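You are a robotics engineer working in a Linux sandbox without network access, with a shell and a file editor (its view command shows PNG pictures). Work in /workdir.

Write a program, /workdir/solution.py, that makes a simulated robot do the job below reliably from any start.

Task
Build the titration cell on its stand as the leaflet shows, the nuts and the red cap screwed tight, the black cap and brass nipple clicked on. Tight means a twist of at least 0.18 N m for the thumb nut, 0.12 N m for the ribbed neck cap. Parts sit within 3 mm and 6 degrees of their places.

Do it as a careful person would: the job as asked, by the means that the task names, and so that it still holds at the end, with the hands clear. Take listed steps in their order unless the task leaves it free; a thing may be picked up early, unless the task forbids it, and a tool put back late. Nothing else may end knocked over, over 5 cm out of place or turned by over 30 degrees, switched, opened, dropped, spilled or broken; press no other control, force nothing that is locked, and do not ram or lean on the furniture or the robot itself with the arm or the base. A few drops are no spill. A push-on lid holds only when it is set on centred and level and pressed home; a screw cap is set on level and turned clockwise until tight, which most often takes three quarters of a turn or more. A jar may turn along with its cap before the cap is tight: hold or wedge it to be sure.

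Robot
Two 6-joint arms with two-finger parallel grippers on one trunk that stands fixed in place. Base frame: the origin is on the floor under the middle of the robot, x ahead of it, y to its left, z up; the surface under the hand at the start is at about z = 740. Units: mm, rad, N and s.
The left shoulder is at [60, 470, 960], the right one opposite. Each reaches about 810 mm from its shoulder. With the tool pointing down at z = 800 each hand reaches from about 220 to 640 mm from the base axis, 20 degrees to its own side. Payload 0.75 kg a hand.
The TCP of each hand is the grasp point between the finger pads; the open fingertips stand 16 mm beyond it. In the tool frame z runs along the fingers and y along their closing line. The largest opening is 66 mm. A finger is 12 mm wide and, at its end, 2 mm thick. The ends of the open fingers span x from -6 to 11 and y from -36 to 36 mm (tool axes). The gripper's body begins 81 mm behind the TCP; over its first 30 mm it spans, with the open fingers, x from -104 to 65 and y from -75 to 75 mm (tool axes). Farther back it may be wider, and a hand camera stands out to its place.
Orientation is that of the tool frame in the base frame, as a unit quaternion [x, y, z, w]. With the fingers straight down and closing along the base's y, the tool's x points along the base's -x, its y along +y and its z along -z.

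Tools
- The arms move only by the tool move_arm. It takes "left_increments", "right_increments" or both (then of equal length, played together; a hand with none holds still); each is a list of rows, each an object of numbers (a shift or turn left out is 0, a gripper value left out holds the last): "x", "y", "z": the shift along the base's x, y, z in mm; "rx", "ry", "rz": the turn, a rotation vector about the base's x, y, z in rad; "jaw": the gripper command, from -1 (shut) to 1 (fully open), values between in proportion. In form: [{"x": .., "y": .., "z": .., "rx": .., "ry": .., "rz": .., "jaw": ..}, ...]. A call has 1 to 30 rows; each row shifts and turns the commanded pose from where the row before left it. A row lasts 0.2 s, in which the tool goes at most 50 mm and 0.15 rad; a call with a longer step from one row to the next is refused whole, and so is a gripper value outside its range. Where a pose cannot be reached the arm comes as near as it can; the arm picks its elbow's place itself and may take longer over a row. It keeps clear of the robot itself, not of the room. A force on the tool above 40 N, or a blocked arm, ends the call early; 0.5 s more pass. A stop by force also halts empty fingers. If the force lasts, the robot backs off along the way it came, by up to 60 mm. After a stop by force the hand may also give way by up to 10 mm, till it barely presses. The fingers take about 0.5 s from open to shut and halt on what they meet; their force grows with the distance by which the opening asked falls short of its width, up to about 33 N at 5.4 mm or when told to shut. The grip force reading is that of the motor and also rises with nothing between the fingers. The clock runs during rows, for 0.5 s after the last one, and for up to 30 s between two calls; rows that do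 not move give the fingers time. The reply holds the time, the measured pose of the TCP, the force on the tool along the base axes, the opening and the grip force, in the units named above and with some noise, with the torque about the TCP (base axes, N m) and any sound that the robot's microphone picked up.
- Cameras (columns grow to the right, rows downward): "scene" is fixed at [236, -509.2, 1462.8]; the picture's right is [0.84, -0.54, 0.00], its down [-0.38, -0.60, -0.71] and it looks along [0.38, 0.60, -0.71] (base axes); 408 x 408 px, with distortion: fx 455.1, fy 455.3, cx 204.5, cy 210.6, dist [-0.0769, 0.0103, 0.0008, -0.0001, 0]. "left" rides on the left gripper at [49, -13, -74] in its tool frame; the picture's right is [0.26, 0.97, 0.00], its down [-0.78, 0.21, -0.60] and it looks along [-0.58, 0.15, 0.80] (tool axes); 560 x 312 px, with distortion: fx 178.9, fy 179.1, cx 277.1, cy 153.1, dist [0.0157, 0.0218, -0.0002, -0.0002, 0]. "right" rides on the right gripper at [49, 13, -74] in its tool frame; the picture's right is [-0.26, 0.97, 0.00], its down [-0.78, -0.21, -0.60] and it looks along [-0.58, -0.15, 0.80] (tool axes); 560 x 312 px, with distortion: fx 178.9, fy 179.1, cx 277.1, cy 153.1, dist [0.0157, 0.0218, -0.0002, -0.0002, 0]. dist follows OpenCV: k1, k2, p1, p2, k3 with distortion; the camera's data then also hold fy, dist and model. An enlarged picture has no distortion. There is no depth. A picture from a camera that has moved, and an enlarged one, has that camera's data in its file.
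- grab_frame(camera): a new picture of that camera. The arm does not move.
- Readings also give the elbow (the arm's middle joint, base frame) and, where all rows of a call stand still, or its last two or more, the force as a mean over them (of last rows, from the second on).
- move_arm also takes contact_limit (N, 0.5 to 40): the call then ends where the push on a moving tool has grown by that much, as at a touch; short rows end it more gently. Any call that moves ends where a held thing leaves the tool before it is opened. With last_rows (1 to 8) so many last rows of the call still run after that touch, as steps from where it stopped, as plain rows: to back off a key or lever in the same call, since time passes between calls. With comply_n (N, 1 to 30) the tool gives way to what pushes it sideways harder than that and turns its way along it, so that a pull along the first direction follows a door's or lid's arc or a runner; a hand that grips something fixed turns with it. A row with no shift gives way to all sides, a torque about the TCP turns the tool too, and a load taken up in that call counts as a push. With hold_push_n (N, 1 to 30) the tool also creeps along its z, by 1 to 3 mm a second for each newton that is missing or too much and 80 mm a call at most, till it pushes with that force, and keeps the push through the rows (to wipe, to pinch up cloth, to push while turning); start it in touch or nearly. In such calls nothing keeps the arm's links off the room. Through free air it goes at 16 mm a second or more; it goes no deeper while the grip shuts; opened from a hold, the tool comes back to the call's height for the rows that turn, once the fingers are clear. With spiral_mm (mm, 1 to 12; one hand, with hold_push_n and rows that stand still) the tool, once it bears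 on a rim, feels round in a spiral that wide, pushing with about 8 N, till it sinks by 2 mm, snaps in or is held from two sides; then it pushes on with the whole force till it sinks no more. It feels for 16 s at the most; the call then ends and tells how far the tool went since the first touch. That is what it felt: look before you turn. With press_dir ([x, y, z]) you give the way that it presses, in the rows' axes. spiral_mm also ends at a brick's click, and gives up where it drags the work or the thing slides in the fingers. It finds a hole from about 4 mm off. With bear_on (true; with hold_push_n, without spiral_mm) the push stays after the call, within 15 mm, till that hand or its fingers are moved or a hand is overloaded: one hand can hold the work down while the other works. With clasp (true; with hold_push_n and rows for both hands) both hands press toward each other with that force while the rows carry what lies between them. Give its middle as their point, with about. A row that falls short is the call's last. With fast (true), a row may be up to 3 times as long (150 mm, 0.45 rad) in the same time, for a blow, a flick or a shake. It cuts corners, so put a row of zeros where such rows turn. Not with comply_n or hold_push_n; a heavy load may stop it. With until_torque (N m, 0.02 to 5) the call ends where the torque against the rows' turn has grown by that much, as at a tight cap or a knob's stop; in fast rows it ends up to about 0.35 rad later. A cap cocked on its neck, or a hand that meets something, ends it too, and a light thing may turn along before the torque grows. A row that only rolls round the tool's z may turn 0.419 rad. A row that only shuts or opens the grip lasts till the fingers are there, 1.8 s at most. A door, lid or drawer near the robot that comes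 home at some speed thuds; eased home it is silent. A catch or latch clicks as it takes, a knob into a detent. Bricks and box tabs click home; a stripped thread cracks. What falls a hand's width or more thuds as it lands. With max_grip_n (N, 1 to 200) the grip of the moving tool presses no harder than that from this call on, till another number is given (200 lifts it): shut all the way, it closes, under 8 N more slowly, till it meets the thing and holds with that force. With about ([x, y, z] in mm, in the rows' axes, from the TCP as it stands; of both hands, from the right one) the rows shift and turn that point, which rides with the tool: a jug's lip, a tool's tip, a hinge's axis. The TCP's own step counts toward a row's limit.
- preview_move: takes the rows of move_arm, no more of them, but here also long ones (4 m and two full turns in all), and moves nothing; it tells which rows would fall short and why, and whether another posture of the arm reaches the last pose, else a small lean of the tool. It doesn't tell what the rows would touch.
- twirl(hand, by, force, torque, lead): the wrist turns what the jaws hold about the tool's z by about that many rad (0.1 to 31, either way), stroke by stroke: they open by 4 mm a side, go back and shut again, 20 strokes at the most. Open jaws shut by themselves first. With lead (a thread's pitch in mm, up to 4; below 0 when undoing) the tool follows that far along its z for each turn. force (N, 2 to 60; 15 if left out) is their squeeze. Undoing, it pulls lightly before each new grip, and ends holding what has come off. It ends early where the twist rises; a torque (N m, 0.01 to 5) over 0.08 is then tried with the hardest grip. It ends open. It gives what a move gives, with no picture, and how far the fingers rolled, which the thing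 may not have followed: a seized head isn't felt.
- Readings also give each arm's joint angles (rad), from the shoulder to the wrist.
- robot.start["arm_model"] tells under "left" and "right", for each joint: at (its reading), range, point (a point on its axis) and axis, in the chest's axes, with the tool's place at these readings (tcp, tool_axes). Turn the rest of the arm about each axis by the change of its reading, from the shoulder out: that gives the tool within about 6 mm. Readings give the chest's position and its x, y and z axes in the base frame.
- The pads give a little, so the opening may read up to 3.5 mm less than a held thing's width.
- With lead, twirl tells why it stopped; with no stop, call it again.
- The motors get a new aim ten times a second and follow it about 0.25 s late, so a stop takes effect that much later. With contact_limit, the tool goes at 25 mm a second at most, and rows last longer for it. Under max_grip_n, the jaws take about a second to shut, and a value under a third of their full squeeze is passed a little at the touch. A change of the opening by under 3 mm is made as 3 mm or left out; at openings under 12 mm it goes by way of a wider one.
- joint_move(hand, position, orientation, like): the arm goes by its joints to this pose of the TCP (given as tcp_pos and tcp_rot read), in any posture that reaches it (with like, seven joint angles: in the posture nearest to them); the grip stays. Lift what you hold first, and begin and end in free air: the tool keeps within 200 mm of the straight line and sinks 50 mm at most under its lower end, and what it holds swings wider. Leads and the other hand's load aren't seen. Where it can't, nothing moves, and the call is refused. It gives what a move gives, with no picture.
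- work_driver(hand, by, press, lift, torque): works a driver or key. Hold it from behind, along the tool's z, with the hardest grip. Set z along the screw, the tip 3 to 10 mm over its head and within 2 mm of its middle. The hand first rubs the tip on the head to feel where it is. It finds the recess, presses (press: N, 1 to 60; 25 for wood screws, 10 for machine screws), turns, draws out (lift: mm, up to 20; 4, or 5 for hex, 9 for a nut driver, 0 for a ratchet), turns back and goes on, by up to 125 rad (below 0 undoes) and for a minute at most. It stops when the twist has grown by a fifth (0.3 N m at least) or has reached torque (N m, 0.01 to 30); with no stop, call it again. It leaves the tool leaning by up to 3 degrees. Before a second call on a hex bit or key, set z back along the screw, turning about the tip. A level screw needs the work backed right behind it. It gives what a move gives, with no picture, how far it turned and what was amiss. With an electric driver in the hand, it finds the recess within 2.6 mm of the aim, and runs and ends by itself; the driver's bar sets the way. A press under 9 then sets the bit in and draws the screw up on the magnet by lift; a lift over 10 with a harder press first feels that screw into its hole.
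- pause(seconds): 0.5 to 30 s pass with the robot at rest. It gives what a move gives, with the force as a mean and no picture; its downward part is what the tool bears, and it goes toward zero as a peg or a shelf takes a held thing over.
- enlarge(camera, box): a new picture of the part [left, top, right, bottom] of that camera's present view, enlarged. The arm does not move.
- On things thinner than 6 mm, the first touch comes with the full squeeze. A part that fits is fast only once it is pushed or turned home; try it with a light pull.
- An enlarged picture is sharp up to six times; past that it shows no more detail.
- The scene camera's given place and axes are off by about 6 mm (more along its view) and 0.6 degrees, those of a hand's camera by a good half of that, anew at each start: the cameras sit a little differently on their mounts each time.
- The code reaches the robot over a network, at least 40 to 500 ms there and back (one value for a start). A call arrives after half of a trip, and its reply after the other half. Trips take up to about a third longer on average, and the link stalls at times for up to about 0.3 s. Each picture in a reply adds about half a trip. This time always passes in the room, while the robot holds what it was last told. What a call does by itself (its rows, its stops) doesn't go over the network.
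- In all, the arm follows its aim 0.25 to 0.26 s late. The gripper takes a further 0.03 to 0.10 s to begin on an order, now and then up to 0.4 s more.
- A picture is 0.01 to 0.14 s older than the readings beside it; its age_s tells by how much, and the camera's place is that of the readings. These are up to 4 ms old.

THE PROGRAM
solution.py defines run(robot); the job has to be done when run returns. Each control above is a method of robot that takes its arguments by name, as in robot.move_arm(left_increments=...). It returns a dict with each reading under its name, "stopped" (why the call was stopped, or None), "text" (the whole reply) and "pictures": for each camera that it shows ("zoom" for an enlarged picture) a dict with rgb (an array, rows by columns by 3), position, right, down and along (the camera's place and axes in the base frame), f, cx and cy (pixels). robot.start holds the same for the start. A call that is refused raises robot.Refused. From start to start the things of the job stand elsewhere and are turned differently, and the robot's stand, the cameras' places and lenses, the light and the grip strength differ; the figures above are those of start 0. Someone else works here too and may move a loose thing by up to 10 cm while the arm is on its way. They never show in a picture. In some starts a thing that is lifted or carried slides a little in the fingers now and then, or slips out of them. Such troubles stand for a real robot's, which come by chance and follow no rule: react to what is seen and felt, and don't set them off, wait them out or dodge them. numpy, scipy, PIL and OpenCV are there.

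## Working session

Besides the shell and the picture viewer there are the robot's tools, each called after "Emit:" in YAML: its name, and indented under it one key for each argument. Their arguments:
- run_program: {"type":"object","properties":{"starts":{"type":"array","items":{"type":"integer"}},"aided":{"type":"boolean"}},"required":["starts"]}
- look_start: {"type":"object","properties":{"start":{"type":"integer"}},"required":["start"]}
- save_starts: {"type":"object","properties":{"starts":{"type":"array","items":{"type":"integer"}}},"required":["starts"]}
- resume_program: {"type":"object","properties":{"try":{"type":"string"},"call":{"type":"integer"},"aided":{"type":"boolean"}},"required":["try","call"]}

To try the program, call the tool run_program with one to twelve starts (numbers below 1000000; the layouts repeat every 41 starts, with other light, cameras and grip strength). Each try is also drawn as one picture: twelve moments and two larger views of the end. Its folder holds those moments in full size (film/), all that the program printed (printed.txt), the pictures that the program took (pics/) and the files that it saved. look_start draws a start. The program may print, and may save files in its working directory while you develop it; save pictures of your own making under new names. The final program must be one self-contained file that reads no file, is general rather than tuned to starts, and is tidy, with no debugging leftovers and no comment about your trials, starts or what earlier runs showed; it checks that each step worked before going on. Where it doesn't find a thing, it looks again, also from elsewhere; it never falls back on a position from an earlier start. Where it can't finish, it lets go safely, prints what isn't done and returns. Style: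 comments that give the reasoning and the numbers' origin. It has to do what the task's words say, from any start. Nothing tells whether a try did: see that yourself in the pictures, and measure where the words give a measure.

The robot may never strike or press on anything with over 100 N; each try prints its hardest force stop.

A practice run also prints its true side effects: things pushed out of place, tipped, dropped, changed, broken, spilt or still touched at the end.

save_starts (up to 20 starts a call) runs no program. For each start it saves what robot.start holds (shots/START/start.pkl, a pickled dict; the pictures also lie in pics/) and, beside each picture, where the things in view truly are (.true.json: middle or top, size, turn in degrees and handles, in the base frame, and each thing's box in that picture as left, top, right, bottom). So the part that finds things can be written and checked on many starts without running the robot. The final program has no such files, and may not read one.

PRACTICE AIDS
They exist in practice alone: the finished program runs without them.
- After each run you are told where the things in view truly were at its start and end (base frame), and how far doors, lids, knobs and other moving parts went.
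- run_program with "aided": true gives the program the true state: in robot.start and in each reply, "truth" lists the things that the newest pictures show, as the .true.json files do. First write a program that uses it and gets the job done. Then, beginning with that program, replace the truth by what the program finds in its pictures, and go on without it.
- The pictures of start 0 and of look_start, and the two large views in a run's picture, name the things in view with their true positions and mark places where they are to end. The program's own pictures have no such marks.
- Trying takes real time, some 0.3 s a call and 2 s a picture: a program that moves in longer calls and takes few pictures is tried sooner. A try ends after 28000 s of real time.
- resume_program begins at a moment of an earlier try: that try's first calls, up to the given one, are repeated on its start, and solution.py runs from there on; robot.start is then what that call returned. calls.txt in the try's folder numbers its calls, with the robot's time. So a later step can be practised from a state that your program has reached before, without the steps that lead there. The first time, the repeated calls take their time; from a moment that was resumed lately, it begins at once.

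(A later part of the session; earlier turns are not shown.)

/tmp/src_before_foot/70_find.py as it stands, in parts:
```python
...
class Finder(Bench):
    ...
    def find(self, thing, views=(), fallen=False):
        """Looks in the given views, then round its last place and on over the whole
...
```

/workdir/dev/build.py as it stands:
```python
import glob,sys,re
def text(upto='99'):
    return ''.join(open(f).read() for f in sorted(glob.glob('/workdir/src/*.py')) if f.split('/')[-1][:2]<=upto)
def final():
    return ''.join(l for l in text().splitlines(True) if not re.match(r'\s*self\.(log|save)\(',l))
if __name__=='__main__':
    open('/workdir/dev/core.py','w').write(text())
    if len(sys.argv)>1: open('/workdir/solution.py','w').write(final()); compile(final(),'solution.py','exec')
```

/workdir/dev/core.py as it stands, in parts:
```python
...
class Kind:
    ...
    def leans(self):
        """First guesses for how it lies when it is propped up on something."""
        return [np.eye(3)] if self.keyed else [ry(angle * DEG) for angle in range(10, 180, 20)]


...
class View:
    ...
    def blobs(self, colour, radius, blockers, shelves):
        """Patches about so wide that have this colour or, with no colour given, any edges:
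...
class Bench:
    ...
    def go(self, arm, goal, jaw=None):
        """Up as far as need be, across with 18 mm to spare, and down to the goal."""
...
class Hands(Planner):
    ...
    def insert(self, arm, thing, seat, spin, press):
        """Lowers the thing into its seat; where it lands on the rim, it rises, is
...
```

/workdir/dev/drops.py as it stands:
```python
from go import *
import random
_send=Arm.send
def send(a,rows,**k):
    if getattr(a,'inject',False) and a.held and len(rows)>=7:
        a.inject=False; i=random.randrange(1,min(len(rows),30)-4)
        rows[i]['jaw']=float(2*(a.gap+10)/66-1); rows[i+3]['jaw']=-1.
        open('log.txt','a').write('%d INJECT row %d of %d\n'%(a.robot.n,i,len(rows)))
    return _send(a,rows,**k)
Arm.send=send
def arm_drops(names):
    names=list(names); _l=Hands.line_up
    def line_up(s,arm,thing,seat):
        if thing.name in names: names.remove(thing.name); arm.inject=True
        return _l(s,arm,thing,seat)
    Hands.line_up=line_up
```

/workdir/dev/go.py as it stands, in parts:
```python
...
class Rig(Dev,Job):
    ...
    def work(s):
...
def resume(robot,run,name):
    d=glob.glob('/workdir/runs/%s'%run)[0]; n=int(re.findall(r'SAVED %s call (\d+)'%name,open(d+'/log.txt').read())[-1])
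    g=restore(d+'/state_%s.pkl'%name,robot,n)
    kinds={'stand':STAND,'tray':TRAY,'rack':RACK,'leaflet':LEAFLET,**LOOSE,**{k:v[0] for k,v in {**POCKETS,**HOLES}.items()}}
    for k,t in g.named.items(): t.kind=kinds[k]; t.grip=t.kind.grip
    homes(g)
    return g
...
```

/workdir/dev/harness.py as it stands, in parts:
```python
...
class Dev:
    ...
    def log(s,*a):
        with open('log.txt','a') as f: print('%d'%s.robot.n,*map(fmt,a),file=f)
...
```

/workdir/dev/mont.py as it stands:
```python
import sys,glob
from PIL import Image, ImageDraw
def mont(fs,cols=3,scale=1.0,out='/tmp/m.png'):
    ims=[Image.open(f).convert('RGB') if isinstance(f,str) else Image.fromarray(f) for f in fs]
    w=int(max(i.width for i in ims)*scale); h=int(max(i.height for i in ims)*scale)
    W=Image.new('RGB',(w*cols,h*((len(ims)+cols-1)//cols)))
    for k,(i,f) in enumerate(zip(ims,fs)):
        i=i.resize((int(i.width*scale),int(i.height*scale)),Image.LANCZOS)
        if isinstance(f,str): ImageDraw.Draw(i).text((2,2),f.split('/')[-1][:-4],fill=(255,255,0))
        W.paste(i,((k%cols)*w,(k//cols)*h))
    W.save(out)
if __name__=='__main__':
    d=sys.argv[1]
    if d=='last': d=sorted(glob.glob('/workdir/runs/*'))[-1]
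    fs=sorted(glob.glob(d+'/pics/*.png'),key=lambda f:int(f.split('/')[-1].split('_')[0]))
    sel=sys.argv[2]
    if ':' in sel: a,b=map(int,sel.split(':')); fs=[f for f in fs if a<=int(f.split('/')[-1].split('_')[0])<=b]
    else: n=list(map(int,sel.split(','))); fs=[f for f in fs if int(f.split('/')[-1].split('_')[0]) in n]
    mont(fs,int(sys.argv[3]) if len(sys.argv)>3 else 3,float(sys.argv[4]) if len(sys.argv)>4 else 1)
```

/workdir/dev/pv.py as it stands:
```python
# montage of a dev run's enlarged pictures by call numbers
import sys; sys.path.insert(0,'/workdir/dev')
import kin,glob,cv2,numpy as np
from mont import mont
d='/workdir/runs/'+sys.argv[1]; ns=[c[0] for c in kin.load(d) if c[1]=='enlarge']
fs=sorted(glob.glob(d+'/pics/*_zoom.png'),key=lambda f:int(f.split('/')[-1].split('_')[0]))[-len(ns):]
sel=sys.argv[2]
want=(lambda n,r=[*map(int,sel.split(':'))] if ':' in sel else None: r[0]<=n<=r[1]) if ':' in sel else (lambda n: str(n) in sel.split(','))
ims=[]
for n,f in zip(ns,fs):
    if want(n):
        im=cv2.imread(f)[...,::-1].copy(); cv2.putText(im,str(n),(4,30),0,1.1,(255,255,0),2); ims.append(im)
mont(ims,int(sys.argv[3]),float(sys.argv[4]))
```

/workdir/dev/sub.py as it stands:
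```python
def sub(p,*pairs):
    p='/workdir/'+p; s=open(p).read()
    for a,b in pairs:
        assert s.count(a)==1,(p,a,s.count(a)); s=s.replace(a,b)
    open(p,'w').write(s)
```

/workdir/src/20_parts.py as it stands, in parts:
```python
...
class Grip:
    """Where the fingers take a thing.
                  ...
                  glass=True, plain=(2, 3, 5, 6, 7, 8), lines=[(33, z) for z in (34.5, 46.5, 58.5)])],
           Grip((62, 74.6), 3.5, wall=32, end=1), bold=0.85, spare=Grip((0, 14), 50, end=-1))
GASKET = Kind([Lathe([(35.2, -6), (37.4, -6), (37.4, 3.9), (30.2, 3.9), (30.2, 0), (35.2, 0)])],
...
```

View /tmp/m.png

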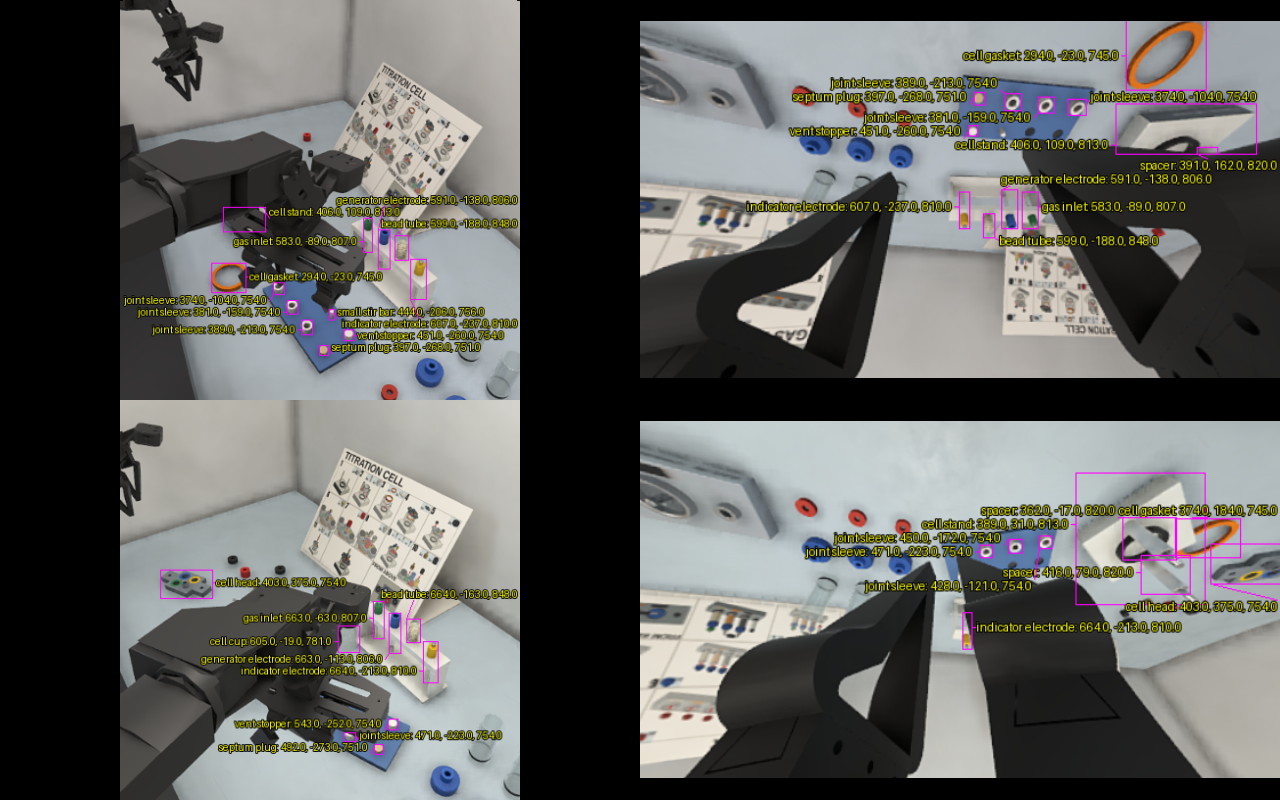

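```bash
cd /workdir; python3 dev/pv.py 086_start256 244:262 5 0.5; cp /tmp/m.png /tmp/m1.png; python3 dev/pv.py 086_start258 243:265 5 0.5; python3 - <<'E'
import cv2,numpy as np
cv2.imwrite('/tmp/m.png',np.vstack([cv2.imread('/tmp/m1.png')[:312],cv2.imread('/tmp/m.png')[:312]]))
E
cat src/70_find.py
```

```text
# ----------------------------------------------------------------------------
# Finding things whose place is not known.
# ----------------------------------------------------------------------------

# How well one view tells the pose of a thing that is propped up on another.
PROPPED_SPREAD = [5, 5, 6, 0.12, 0.12, 0.08]
# A pose, and the share of a thing's outline that lies on edges there.
Match = collections.namedtuple("Match", "share pose")
NO_MATCH = Match(0.0, None)


def better(*matches):
    return max(matches, key=lambda match: match.share)


def is_propped(kind, R):
    return all(abs(lean(R) - lean(rest)) > 0.01 for rest in kind.rests())


def lying_spread(kind, R):
    """How well the place of a thing is known that has been found or set down. On its
    side, a plain cylinder lies exactly level; a thing with a collar, at some slant."""
    if is_propped(kind, R):
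        return PROPPED_SPREAD
    on_side = abs(R[2, 2]) < 0.7
    slant = 0.03 * (on_side and abs(R[2, 2]) > 0.01)
    return [2.5, 2.5, 0.05 + 0.4 * on_side, slant, slant, 0.02 * kind.keyed + 0.1 * on_side]


class Finder(Bench):
    # A thing in full view shows edges along 0.5 to 0.75 of its outline;
    # laid on some other thing, the outline gets 0.4 at most.
    SURE, LIKELY, MAYBE = 0.6, 0.45, 0.3
    # Points whose views, about 200 by 350 mm each, cover the bench with overlap.
    GRID = [np.array([x, y, TABLE + 10]) for i, y in enumerate((400, 220, 40, -70, -220))
            for x in (380, 520, 660)[::(-1) ** i]]

    def overlook(self, target, margin=105, arm=None, swung=0.0, tilt=0.15, roll=0.0, distance=330):
        """Views from high above, as steep as the arm's reach allows: one, or none."""
        arm = arm or (self.left if target[1] > 0 else self.right)
        camera, tilts = arm.camera, np.r_[np.arange(tilt, 1.0, 0.15), np.arange(tilt, -0.5, -0.15)[1:]]
        with contextlib.suppress(Hitch):
            self.park(arm.other)
            room = Room(self, arm)
            for tilt in tilts:
                R = tool(bearing(target - arm.shoulder) + swung, tilt, roll)
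                q = arm.solve(target - R @ (camera.p + camera.R @ SIGHT * distance), R)
                if arm.strain(q) < 4 and room.left(q, OPENING) >= 22:
                    self.go(arm, q, OPENING)
                    return [camera.shoot(target[None], margin)]
        return []

    def taken(self, kind, pose, depth):
        """True if a thing could not lie there: so deep within another, or where one like it is."""
        surface, middle = kind.skin @ pose[1].T + pose[0], Body(kind.solids, *pose).middle
        return any(t.body().clearance(surface, 0) < -depth or t.kind is kind and norm(t.body().middle - middle) < 15
                   for t in self.things)

    def borrowed(self, view, body):
        """The share of an outline that runs within 1.5 mm of those of known things, where edges prove nothing."""
        sight = unit(body.middle - view.eye)
        near = [b for b in (t.body() for t in self.things)
                if norm(np.cross(b.middle - view.eye, sight)) < b.size + body.size]
        own, *known = [view.project(view.outline(b, [o for o in near if o is not b])[0]) for b in [body] + near]
        apart = norm(own[:, None] - np.vstack([own[:0], *known])).min(1, initial=np.inf)
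        return (apart < max(1.5 * view.scale(), 4)).sum() / (len(own) + 1)

    def settle(self, thing, family, view, p, R, propped=False):
        """How well the thing, and what stands in it, can be made to fit from this guess."""
        thing.put(None, p, R, PROPPED_SPREAD if propped else [4, 4, 1, 0.01, 0.01, 0.04])
        fit = Fit(view, family, self.blockers(view, family)).run(1)
        whole = sum(len(view.outline(body, [], -np.inf)[0]) for body in fit.bodies)
        found = fit.bodies[0].moved(fit.twist[:6], fit.bodies[0].middle)
        share = fit.support @ fit.count / (fit.count.sum() + 0.4 * (whole - fit.count.sum()))
        if share > self.MAYBE:
            lent = self.borrowed(view, found)
            self.log("   settle", thing.name, share, lent, found.p)
            share -= 0.35 * lent
        match = Match(share, (np.r_[found.p[:2], p[2]], turn(EZ * fit.twist[5]) @ R))
        if propped:
            # With more freedom an outline fits better by chance, too.
            match = Match(share - 0.04, (found.p, found.R))
        return NO_MATCH if self.taken(thing.kind, match.pose, 6 if propped else 3) else match

    def match(self, thing, family, view, pixel, floor, rests, propped):
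        """The best match of the thing, resting on the floor in one of these ways, with its patch near the pixel."""
        kind, guesses = thing.kind, []
        patch, reach = kind.patch[:3], (6 + 0.5 * kind.patch[3]) * view.scale()
        for rest in rests:
            # A turn by one step moves the outline by 7 px, the width of an edge in the maps.
            size = norm((kind.skin - patch) @ rest[:2].T).max() * view.scale()
            turns = int(2 * np.pi * size / 7) if kind.keyed or abs(rest[2, 2]) < 0.99 else 1
            height = floor - ((kind.skin - patch) @ rest[2]).min()
            for R in (rz(2 * np.pi * i / turns) @ rest for i in range(turns)):
                P, T = view.outline(Body(kind.solids, view.hit(pixel, height) - R @ patch, R), [], -reach)
                for score, shift in view.shifts(P, T, reach, 1) if len(P) > 7 else ():
                    guesses.append((score * len(P) ** 0.5, view.hit(pixel + shift, height) - R @ patch, R))
        best, tried = NO_MATCH, []
        for _, p, R in sorted(guesses, key=lambda guess: -guess[0]):
            if (len(tried) < 3 + 3 * propped and all(abs(R - other).max() > 0.15 for other in tried)
                    and not self.taken(kind, (p, R), 10)):
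                tried.append(R)
                best = better(best, self.settle(thing, family, view, p, R, propped))
        if kind.keyed and best.share > self.MAYBE:
            # The two ends of the tray, the rack or the head differ only by what stands on them.
            best = better(best, self.settle(thing, family, view, best.pose[0], best.pose[1] @ rz(np.pi), propped))
        return best

    def pick_out(self, thing, family, views, fallen, done=()):
        """The best match among the likeliest patches of some views, leaving out the places that are done."""
        kind, best = thing.kind, NO_MATCH
        shelves = [(t.body(), solid) for t in self.things for solid in t.kind.solids
                   if fallen and isinstance(solid, Block) and lean(t.pose()[1]) < 0.1]
        blobs = [(view, strength, pixel, floor) for view in views for strength, pixel, floor in
                 view.blobs(kind.colour, kind.patch[3], self.blockers(view, family), shelves)
                 if all(norm(view.hit(pixel, body.middle[2]) - body.middle) > body.size for body in done)]
        blobs.sort(key=lambda blob: -blob[1])
        tries = [(blob, [np.eye(3)], False) for blob in blobs[:6]]
        if fallen:
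            tries = [(blob, kind.rests(), False) for blob in blobs[:10]]
            tries += [(blob, kind.leans(), True) for blob in blobs[:3 if kind.colour else 0]]
        for (view, _, pixel, floor), rests, propped in tries:
            best = better(best, self.match(thing, family, view, pixel, floor, rests, propped))
            self.log("  blob", thing.name, _, views.index(view), propped, best.share, best.pose and best.pose[0], best.pose and lean(best.pose[1]) / DEG)
            if best.share > self.SURE:
                break
        return best

    def sift(self, thing, family, views, fallen, done):
        """The best of up to three matches in some views. A look from nearer tells a true
        match from a chance one; the places looked at so are added to those that are done."""
        best = NO_MATCH
        for _ in range(3):
            match = self.pick_out(thing, family, views, fallen, done)
            if match.share <= self.MAYBE or (match.share >= self.SURE and not fallen):
                return better(best, match)
            body = Body(thing.kind.solids, *match.pose)
            done.append(body)
            for view in self.overlook(body.middle, body.size + 15, tilt=0.3, distance=200 + body.size):
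                again = self.settle(thing, family, view, *match.pose, is_propped(thing.kind, match.pose[1]))
                match = better(again, self.pick_out(thing, family, [view], fallen))
            self.log("  near", thing.name, match.share, match.pose and match.pose[0])
            best = better(best, match)
            if best.share > self.SURE:
                break
        return best

    def find(self, thing, views=(), fallen=False):
        """Looks in the given views, then round its last place and on over the whole
        bench, and then all over again from other sides. What has fallen may lie on
        any of its sides, and on other things, so that chance matches come out higher.
        Once the whole bench has shown nothing better, a fainter match will do."""
        family, last = self.family(thing), np.r_[thing.pose()[0][:2], TABLE + 10]
        self.things = [t for t in self.things if t not in family]
        points, best = [last] + sorted(self.GRID, key=lambda point: norm(point - last)), NO_MATCH
        for swung, tilt, enough in ((0, 0.15, self.LIKELY + 0.1 * fallen), (0.6, 0.45, 0.41), (-0.6, 0.45, 0.37)):
            fresh, done = (self.overlook(point, 115, swung=swung, tilt=tilt) for point in points), []
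            for some in itertools.chain([views], fresh):
                best = better(best, self.sift(thing, family, some, fallen, done))
                self.log("find", thing.name, best.share, best.pose and best.pose[0])
                if best.share > enough:
                    thing.put(None, *best.pose, lying_spread(thing.kind, best.pose[1]))
                    self.things += family
                    if fallen:
                        body = thing.body()
                        for view in self.overlook(body.middle, body.size + 15, None, 0.6, 0.6, 0, 200 + body.size):
                            self.fit(view, thing)
                    return
            views = ()
        raise Trouble("the %s is nowhere to be seen" % thing.name)

    def calibrate(self, stand):
        """Finds each arm's errors by looking at the stand from unlike postures. A false
        fit would spoil all that follows, so the search is wide and the test is strict."""
        stand.loosen([25, 25, 0, 0, 0, 0.06])
        for arm in self.arms:
            seen = 0
            # The first views are fitted far from the truth; they are taken again at the end.
            for tilt, swung, roll in ((0.1, 0, 0), (0.7, -0.4, 0.5), (0.6, 0.4, -0.6), (0.3, 0.3, 1.2),
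                                      (0.4, -0.3, -1.2), (0.75, 0, 0), (0.1, 0, 0)):
                for view in self.overlook(stand.point(0, 0, 60), 95, arm, swung, tilt, roll, 290):
                    seen += self.fit(view, stand, least=0.55, starts=20)
            if seen < 4:
                raise Trouble("the %s hand's camera does not make out the stand" % arm.side)

    def find_leaflet(self):
        """It leans by 30 degrees at the far end of the hands' reach, and only has to
        be kept clear of. Its panels look alike, so the fit is begun at several places."""
        leaflet = self.add("leaflet", LEAFLET)
        guesses = [(None, (720, y, TABLE + 3), ry(30 * DEG)) for y in range(-40, 260, 35)]
        for tilt, arm in itertools.product((0.9, 0.7, 0.5), self.arms):
            for view in self.overlook(np.array([760, 130, 850.0]), 280, arm, tilt=tilt, distance=480):
                if self.try_out(view, leaflet, guesses, [15, 12, 2, 0.005, 0.01, 0.04]):
                    self.log("leaflet", leaflet.p)
                    self.things.append(leaflet)
                    return

    def survey(self):
        stand = self.add("stand", STAND)
        self.find(stand)
        # Its two long sides are alike but for the label, which faces the worker.
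        if stand.R[0, 1] < 0:
            stand.R = stand.R @ rz(np.pi)
        self.calibrate(stand)
        self.find_leaflet()
        tray, rack = self.add("tray", TRAY), self.add("rack", RACK)
        for name, (kind, x, y) in POCKETS.items():
            self.add(name, kind, Seat(tray, (x, y, 4 - kind.foot), 6))
        for name, (kind, x) in HOLES.items():
            self.add(name, kind, Seat(rack, (x, 0, RACK.top), -kind.foot))
        views = [view for point in self.GRID for view in self.overlook(point)]
        for thing in [tray, rack] + [self.add(name, kind) for name, kind in LOOSE.items()]:
            self.find(thing, views)
```

View /tmp/m.png

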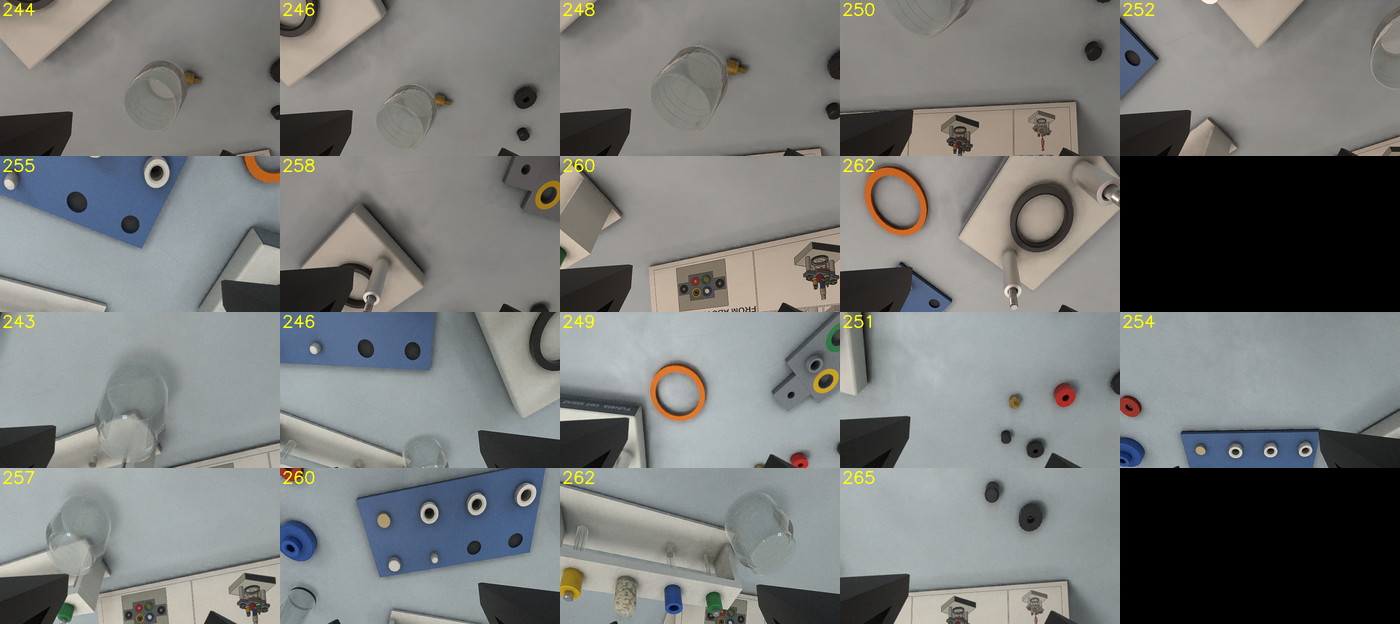

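```bash
cd /workdir/dev; cat > /tmp/b.py <<'E'
from sub import sub
sub('src/70_find.py',
('''            tries += [(blob, kind.leans(), True) for blob in blobs[:3 if kind.colour else 0]]
''','''            # With a free slant, the outline of a small, colourless thing would fit nearly anywhere.
            tries += [(blob, kind.leans(), True) for blob in blobs[:3] if kind.colour or kind.radius > 30]
'''))
E
python3 - < /tmp/b.py; python3 build.py; cd ..; grep "SAVED lost" runs/086_start25[68]/log.txt; cat > solution.py <<'E'
import sys; sys.path.insert(0,'/workdir/dev')
from go import *
def run(robot):
    g=resume(robot,'086_start256','lost'); g.stop='cup'
    g.find(g.named['cup'],fallen=True)
    try: g.work()
    except KeyboardInterrupt: print('stopped after cup')
    except Exception as e: g.log('FAILED',traceback.format_exc()); print('FAILED',repr(e))
E
```

```text
runs/086_start256/log.txt:212 SAVED lost call 212
runs/086_start256/log.txt:242 SAVED lost call 242
runs/086_start256/log.txt:336 SAVED lost call 336
runs/086_start256/log.txt:428 SAVED lost call 428
runs/086_start256/log.txt:522 SAVED lost call 522
runs/086_start256/log.txt:614 SAVED lost call 614
runs/086_start256/log.txt:708 SAVED lost call 708
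runs/086_start258/log.txt:223 SAVED lost call 223
runs/086_start258/log.txt:297 SAVED lost call 297
runs/086_start258/log.txt:357 SAVED lost call 357
runs/086_start258/log.txt:459 SAVED lost call 459
runs/086_start258/log.txt:557 SAVED lost call 557
runs/086_start258/log.txt:616 SAVED lost call 616
runs/086_start258/log.txt:672 SAVED lost call 672
```

Emit:
resume_program:
  try: "runs/086_start256"
  call: 708

```text
start 256: the program ran to its end; ended at 1709 s after 37 calls; force stops 0; side effects: none; picture: runs/087_start256/film.png
truly, at the start (base frame, mm): cell stand middle [524.0, 87.0, 813.0], turned -68.0 degrees; cell cup middle [617.0, 260.0, 777.0], turned -106.0 degrees; cell gasket middle [361.0, 127.0, 745.0], turned -122.0 degrees; cell head middle [399.0, 396.0, 754.0], turned -126.0 degrees; spacer middle [428.0, -97.0, 784.0], turned -82.0 degrees; spacer middle [436.0, -151.0, 784.0], turned -82.0 degrees; small stir bar middle [444.0, -206.0, 756.0], turned -82.0 degrees; joint sleeve middle [374.0, -104.0, 754.0], turned -82.0 degrees; joint sleeve middle [381.0, -159.0, 754.0], turned -82.0 degrees; joint sleeve middle [389.0, -213.0, 754.0], turned -82.0 degrees; septum plug middle [397.0, -268.0, 751.0], turned -82.0 degrees; generator electrode middle [591.0, -138.0, 806.0], turned -81.0 degrees; indicator electrode middle [607.0, -237.0, 810.0], turned -81.0 degrees; gas inlet middle [583.0, -89.0, 807.0], turned -81.0 degrees; bead tube middle [599.0, -188.0, 848.0], turned -81.0 degrees; vent stopper middle [451.0, -260.0, 754.0], turned -82.0 degrees
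truly, at the end (base frame, mm): cell stand middle [406.0, 109.0, 813.0], turned -74.0 degrees; cell cup middle [405.0, 110.0, 817.0], turned 174.0 degrees; cell gasket middle [294.0, -23.0, 745.0], turned -138.0 degrees; cell head middle [399.0, 396.0, 754.0], turned -126.0 degrees; spacer middle [391.0, 162.0, 820.0], turned -26.0 degrees; spacer middle [422.0, 57.0, 820.0], turned -106.0 degrees; small stir bar middle [444.0, -206.0, 756.0], turned -82.0 degrees; joint sleeve middle [374.0, -104.0, 754.0], turned -82.0 degrees; joint sleeve middle [381.0, -159.0, 754.0], turned -82.0 degrees; joint sleeve middle [389.0, -213.0, 754.0], turned -82.0 degrees; septum plug middle [397.0, -268.0, 751.0], turned -82.0 degrees; generator electrode middle [591.0, -138.0, 806.0], turned -81.0 degrees; indicator electrode middle [607.0, -237.0, 810.0], turned -81.0 degrees; gas inlet middle [583.0, -89.0, 807.0], turned -81.0 degrees; bead tube middle [599.0, -188.0, 848.0], turned -81.0 degrees; vent stopper middle [451.0, -260.0, 754.0], turned -82.0 degrees
stopped after cup
```

```bash
cd /workdir; grep -E "plan|grasped|LOST|find|SEATED|blob|near" runs/087_start256/log.txt | cut -c1-150 | tail -22; sed -i "s/086_start256/086_start258/" solution.py
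```

```text
712   blob cup 0.05 0 False 0.37 [528.4 235.  773. ] 90.00
712   blob cup 0.04 0 False 0.37 [528.4 235.  773. ] 90.00
712   blob cup 0.03 0 False 0.37 [528.4 235.  773. ] 90.00
712   blob cup 0.03 0 False 0.37 [528.4 235.  773. ] 90.00
712   blob cup 0.02 0 False 0.37 [528.4 235.  773. ] 90.00
712   blob cup 0.11 0 True 0.52 [526.3 211.6 822. ] 145.27
712   blob cup 0.07 0 True 0.60 [554.9 210.9 745.2] 18.53
712   blob cup 0.05 0 True 0.60 [554.9 210.9 745.2] 18.53
712   near cup 0.60 [554.9 210.9 745.2]
712   blob cup 0.05 0 False 0.00 None None
712   blob cup 0.03 0 False 0.00 None None
712   blob cup 0.02 0 False 0.09 [677.9 274.9 773. ] 90.00
712   blob cup 0.02 0 False 0.14 [684.9 302.  773. ] 90.00
712   blob cup 0.02 0 False 0.14 [684.9 302.  773. ] 90.00
712   blob cup 0.05 0 True 0.14 [684.9 302.  773. ] 90.00
712   blob cup 0.03 0 True 0.14 [684.9 302.  773. ] 90.00
712   blob cup 0.02 0 True 0.24 [718.9 281.2 824.2] 129.41
712 find cup 0.60 [554.9 210.9 745.2]
714 plan cup (12, 'left', 18)
723 grasped cup 3.00 3.50 [-1.1 -0.7 -3. ] [-0.9  0.7  0.6]
724 plan cup (12, 'left', 1)
745 SEATED cup [-0.8  1.1  0.1] 1.10
```

Emit:
resume_program:
  try: "runs/086_start258"
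  call: 672

```text
start 258: the program ran to its end; ended at 1868 s after 129 calls; force stops 0; side effects: none; picture: runs/088_start258/film.png
truly, at the start (base frame, mm): cell stand middle [527.0, 90.0, 813.0], turned -96.0 degrees; cell cup middle [665.0, 119.0, 777.0], turned -78.0 degrees; cell gasket middle [374.0, 184.0, 745.0], turned -88.0 degrees; cell head middle [403.0, 375.0, 754.0], turned -64.0 degrees; spacer middle [479.0, -100.0, 784.0], turned -67.0 degrees; spacer middle [500.0, -150.0, 784.0], turned -67.0 degrees; small stir bar middle [522.0, -201.0, 756.0], turned -67.0 degrees; joint sleeve middle [428.0, -121.0, 754.0], turned -67.0 degrees; joint sleeve middle [450.0, -172.0, 754.0], turned -67.0 degrees; joint sleeve middle [471.0, -223.0, 754.0], turned -67.0 degrees; septum plug middle [492.0, -273.0, 751.0], turned -67.0 degrees; generator electrode middle [663.0, -113.0, 806.0], turned -90.0 degrees; indicator electrode middle [664.0, -213.0, 810.0], turned -90.0 degrees; gas inlet middle [663.0, -63.0, 807.0], turned -90.0 degrees; bead tube middle [664.0, -163.0, 848.0], turned -90.0 degrees; vent stopper middle [543.0, -252.0, 754.0], turned -67.0 degrees
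truly, at the end (base frame, mm): cell stand middle [389.0, 31.0, 813.0], turned -119.0 degrees; cell cup middle [388.0, 32.0, 817.0], turned -152.0 degrees; cell gasket middle [374.0, 184.0, 745.0], turned -88.0 degrees; cell head middle [403.0, 375.0, 754.0], turned -64.0 degrees; spacer middle [416.0, 79.0, 820.0], turned -22.0 degrees; spacer middle [362.0, -17.0, 820.0], turned -49.0 degrees; small stir bar middle [522.0, -201.0, 756.0], turned -67.0 degrees; joint sleeve middle [428.0, -121.0, 754.0], turned -67.0 degrees; joint sleeve middle [450.0, -172.0, 754.0], turned -67.0 degrees; joint sleeve middle [471.0, -223.0, 754.0], turned -67.0 degrees; septum plug middle [492.0, -273.0, 751.0], turned -67.0 degrees; generator electrode middle [663.0, -113.0, 806.0], turned -90.0 degrees; indicator electrode middle [664.0, -213.0, 810.0], turned -90.0 degrees; gas inlet middle [663.0, -63.0, 807.0], turned -90.0 degrees; bead tube middle [664.0, -163.0, 848.0], turned -90.0 degrees; vent stopper middle [543.0, -252.0, 754.0], turned -67.0 degrees
stopped after cup
```

```bash
cd /workdir; grep -E "plan|grasped|LOST|find|SEATED|near" runs/088_start258/log.txt | cut -c1-150 | tail -22; sed -n '/^8[0-9] /p;/^9[0-9] /p' runs/086_start258/log.txt | grep -E "drag|TEXT|LOST|workplace" | head -20; grep workplace runs/086_start258/log.txt
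```

```text
682   near cup 0.34 [616.8 -30.8 735.5]
682 find cup 0.57 [604.1 -15.1 816.8]
685 plan cup (2, 'right', 123) (3, 'right', 49)
697 grasped cup 54.60 50 [2.2 0.4 1.6] [ 0.7 -0.7  6.8]
698 LOST cup the fingers missed it
702 find cup 0.00 None
707   near cup 0.56 [603.9 -15.1 817.5]
709   near cup 0.42 [597.  -32.4 805.3]
709 find cup 0.56 [603.9 -15.1 817.5]
711 plan cup (1, 'right', 123) (3, 'right', 49)
723 grasped cup 54.20 50 [1.1 0.4 2.6] [-2.2 -2.2  8. ]
724 LOST cup the fingers missed it
728 find cup 0.00 None
733   near cup 0.57 [604.4 -14.6 817.3]
735   near cup 0.41 [640.4  18.7 773. ]
735 find cup 0.57 [604.4 -14.6 817.3]
737 plan cup (2, 'right', 123) (3, 'right', 49)
748 grasped cup 51.20 50 [4.3 0.  6. ] [-2.7 -2.9  6.6]
765 plan cup (3, 'right', 49)
778 grasped cup 3.60 3.50 [ -0.2  16.6 -19.1] [-3.  -1.6  2.4]
779 plan cup (11, 'right', 49)
801 SEATED cup [-0.1 -0.5  0.4] 0.23
84    drag 9 [-159.5  -84.1    0. ] [-0.9  1.8  2.6]
85    drag 12 [-133.8  -75.8    0. ] [15.   4.4 -2.9]
86    drag 15 [-106.8  -63.8    0. ] [18.1  2.7 -2.8]
87    drag 18 [-81.2 -50.5   0. ] [19.9  1.  -8.5]
88    drag 18 [-52.1 -33.4   0. ] [ 16.9   3.5 -10.5]
89    drag 18 [-24.3 -15.7  -0. ] [13.3 14.4  1.6]
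90    drag 21 [-18.2  -9.3  -0. ] [10.9 18.6  4.2]
91    drag 24 [-13.2  -6.7  -0. ] [17.6  6.9  5.8]
92    drag 27 [-10.7  -6.3  -0. ] [18.5 12.   9.7]
93 TEXT stops so far: 1
93 TEXT stopped in row 3 (left hand): the arm was blocked; the commanded pose is now the measured one
94 TEXT stops so far: 1
94 LOST stand the left arm was stopped on its way
95 TEXT stops so far: 1
96 TEXT stops so far: 1
98 TEXT stops so far: 1
74 workplace 3.73 [530.3  94.1 740. ] [370.  10. 740.] []
113 workplace 0.50 [393.8  47.3 740. ] [390.  30. 740.] []
```

```bash
cd /workdir; grep -E "grasped cup" runs/086_start263/log.txt; cd dev; cat > /tmp/b.py <<'E'
from sub import sub
sub('src/20_parts.py',("spare=Grip((0, 14), 50, end=-1))","spare=Grip((0, 14), 52, end=-1))"))
E
python3 - < /tmp/b.py; python3 build.py; cd ..; cat > solution.py <<'E'
import sys; sys.path.insert(0,'/workdir/dev')
from drops import *
def run(robot):
    arm_drops(['cup','first spacer','gasket','head']); go(robot, stop='head')
E
```

```text
215 grasped cup 3.00 3.50 [ 0.2 -0.4 -0.5] [-7.5  3.8  0.5]
248 grasped cup 51.00 50 [ -1.8 -15.1 -21.8] [-6.2  2.9  2.1]
275 grasped cup 3.00 3.50 [-14.9  -0.3 -17.3] [ 4.5 -0.3 -0.4]
```

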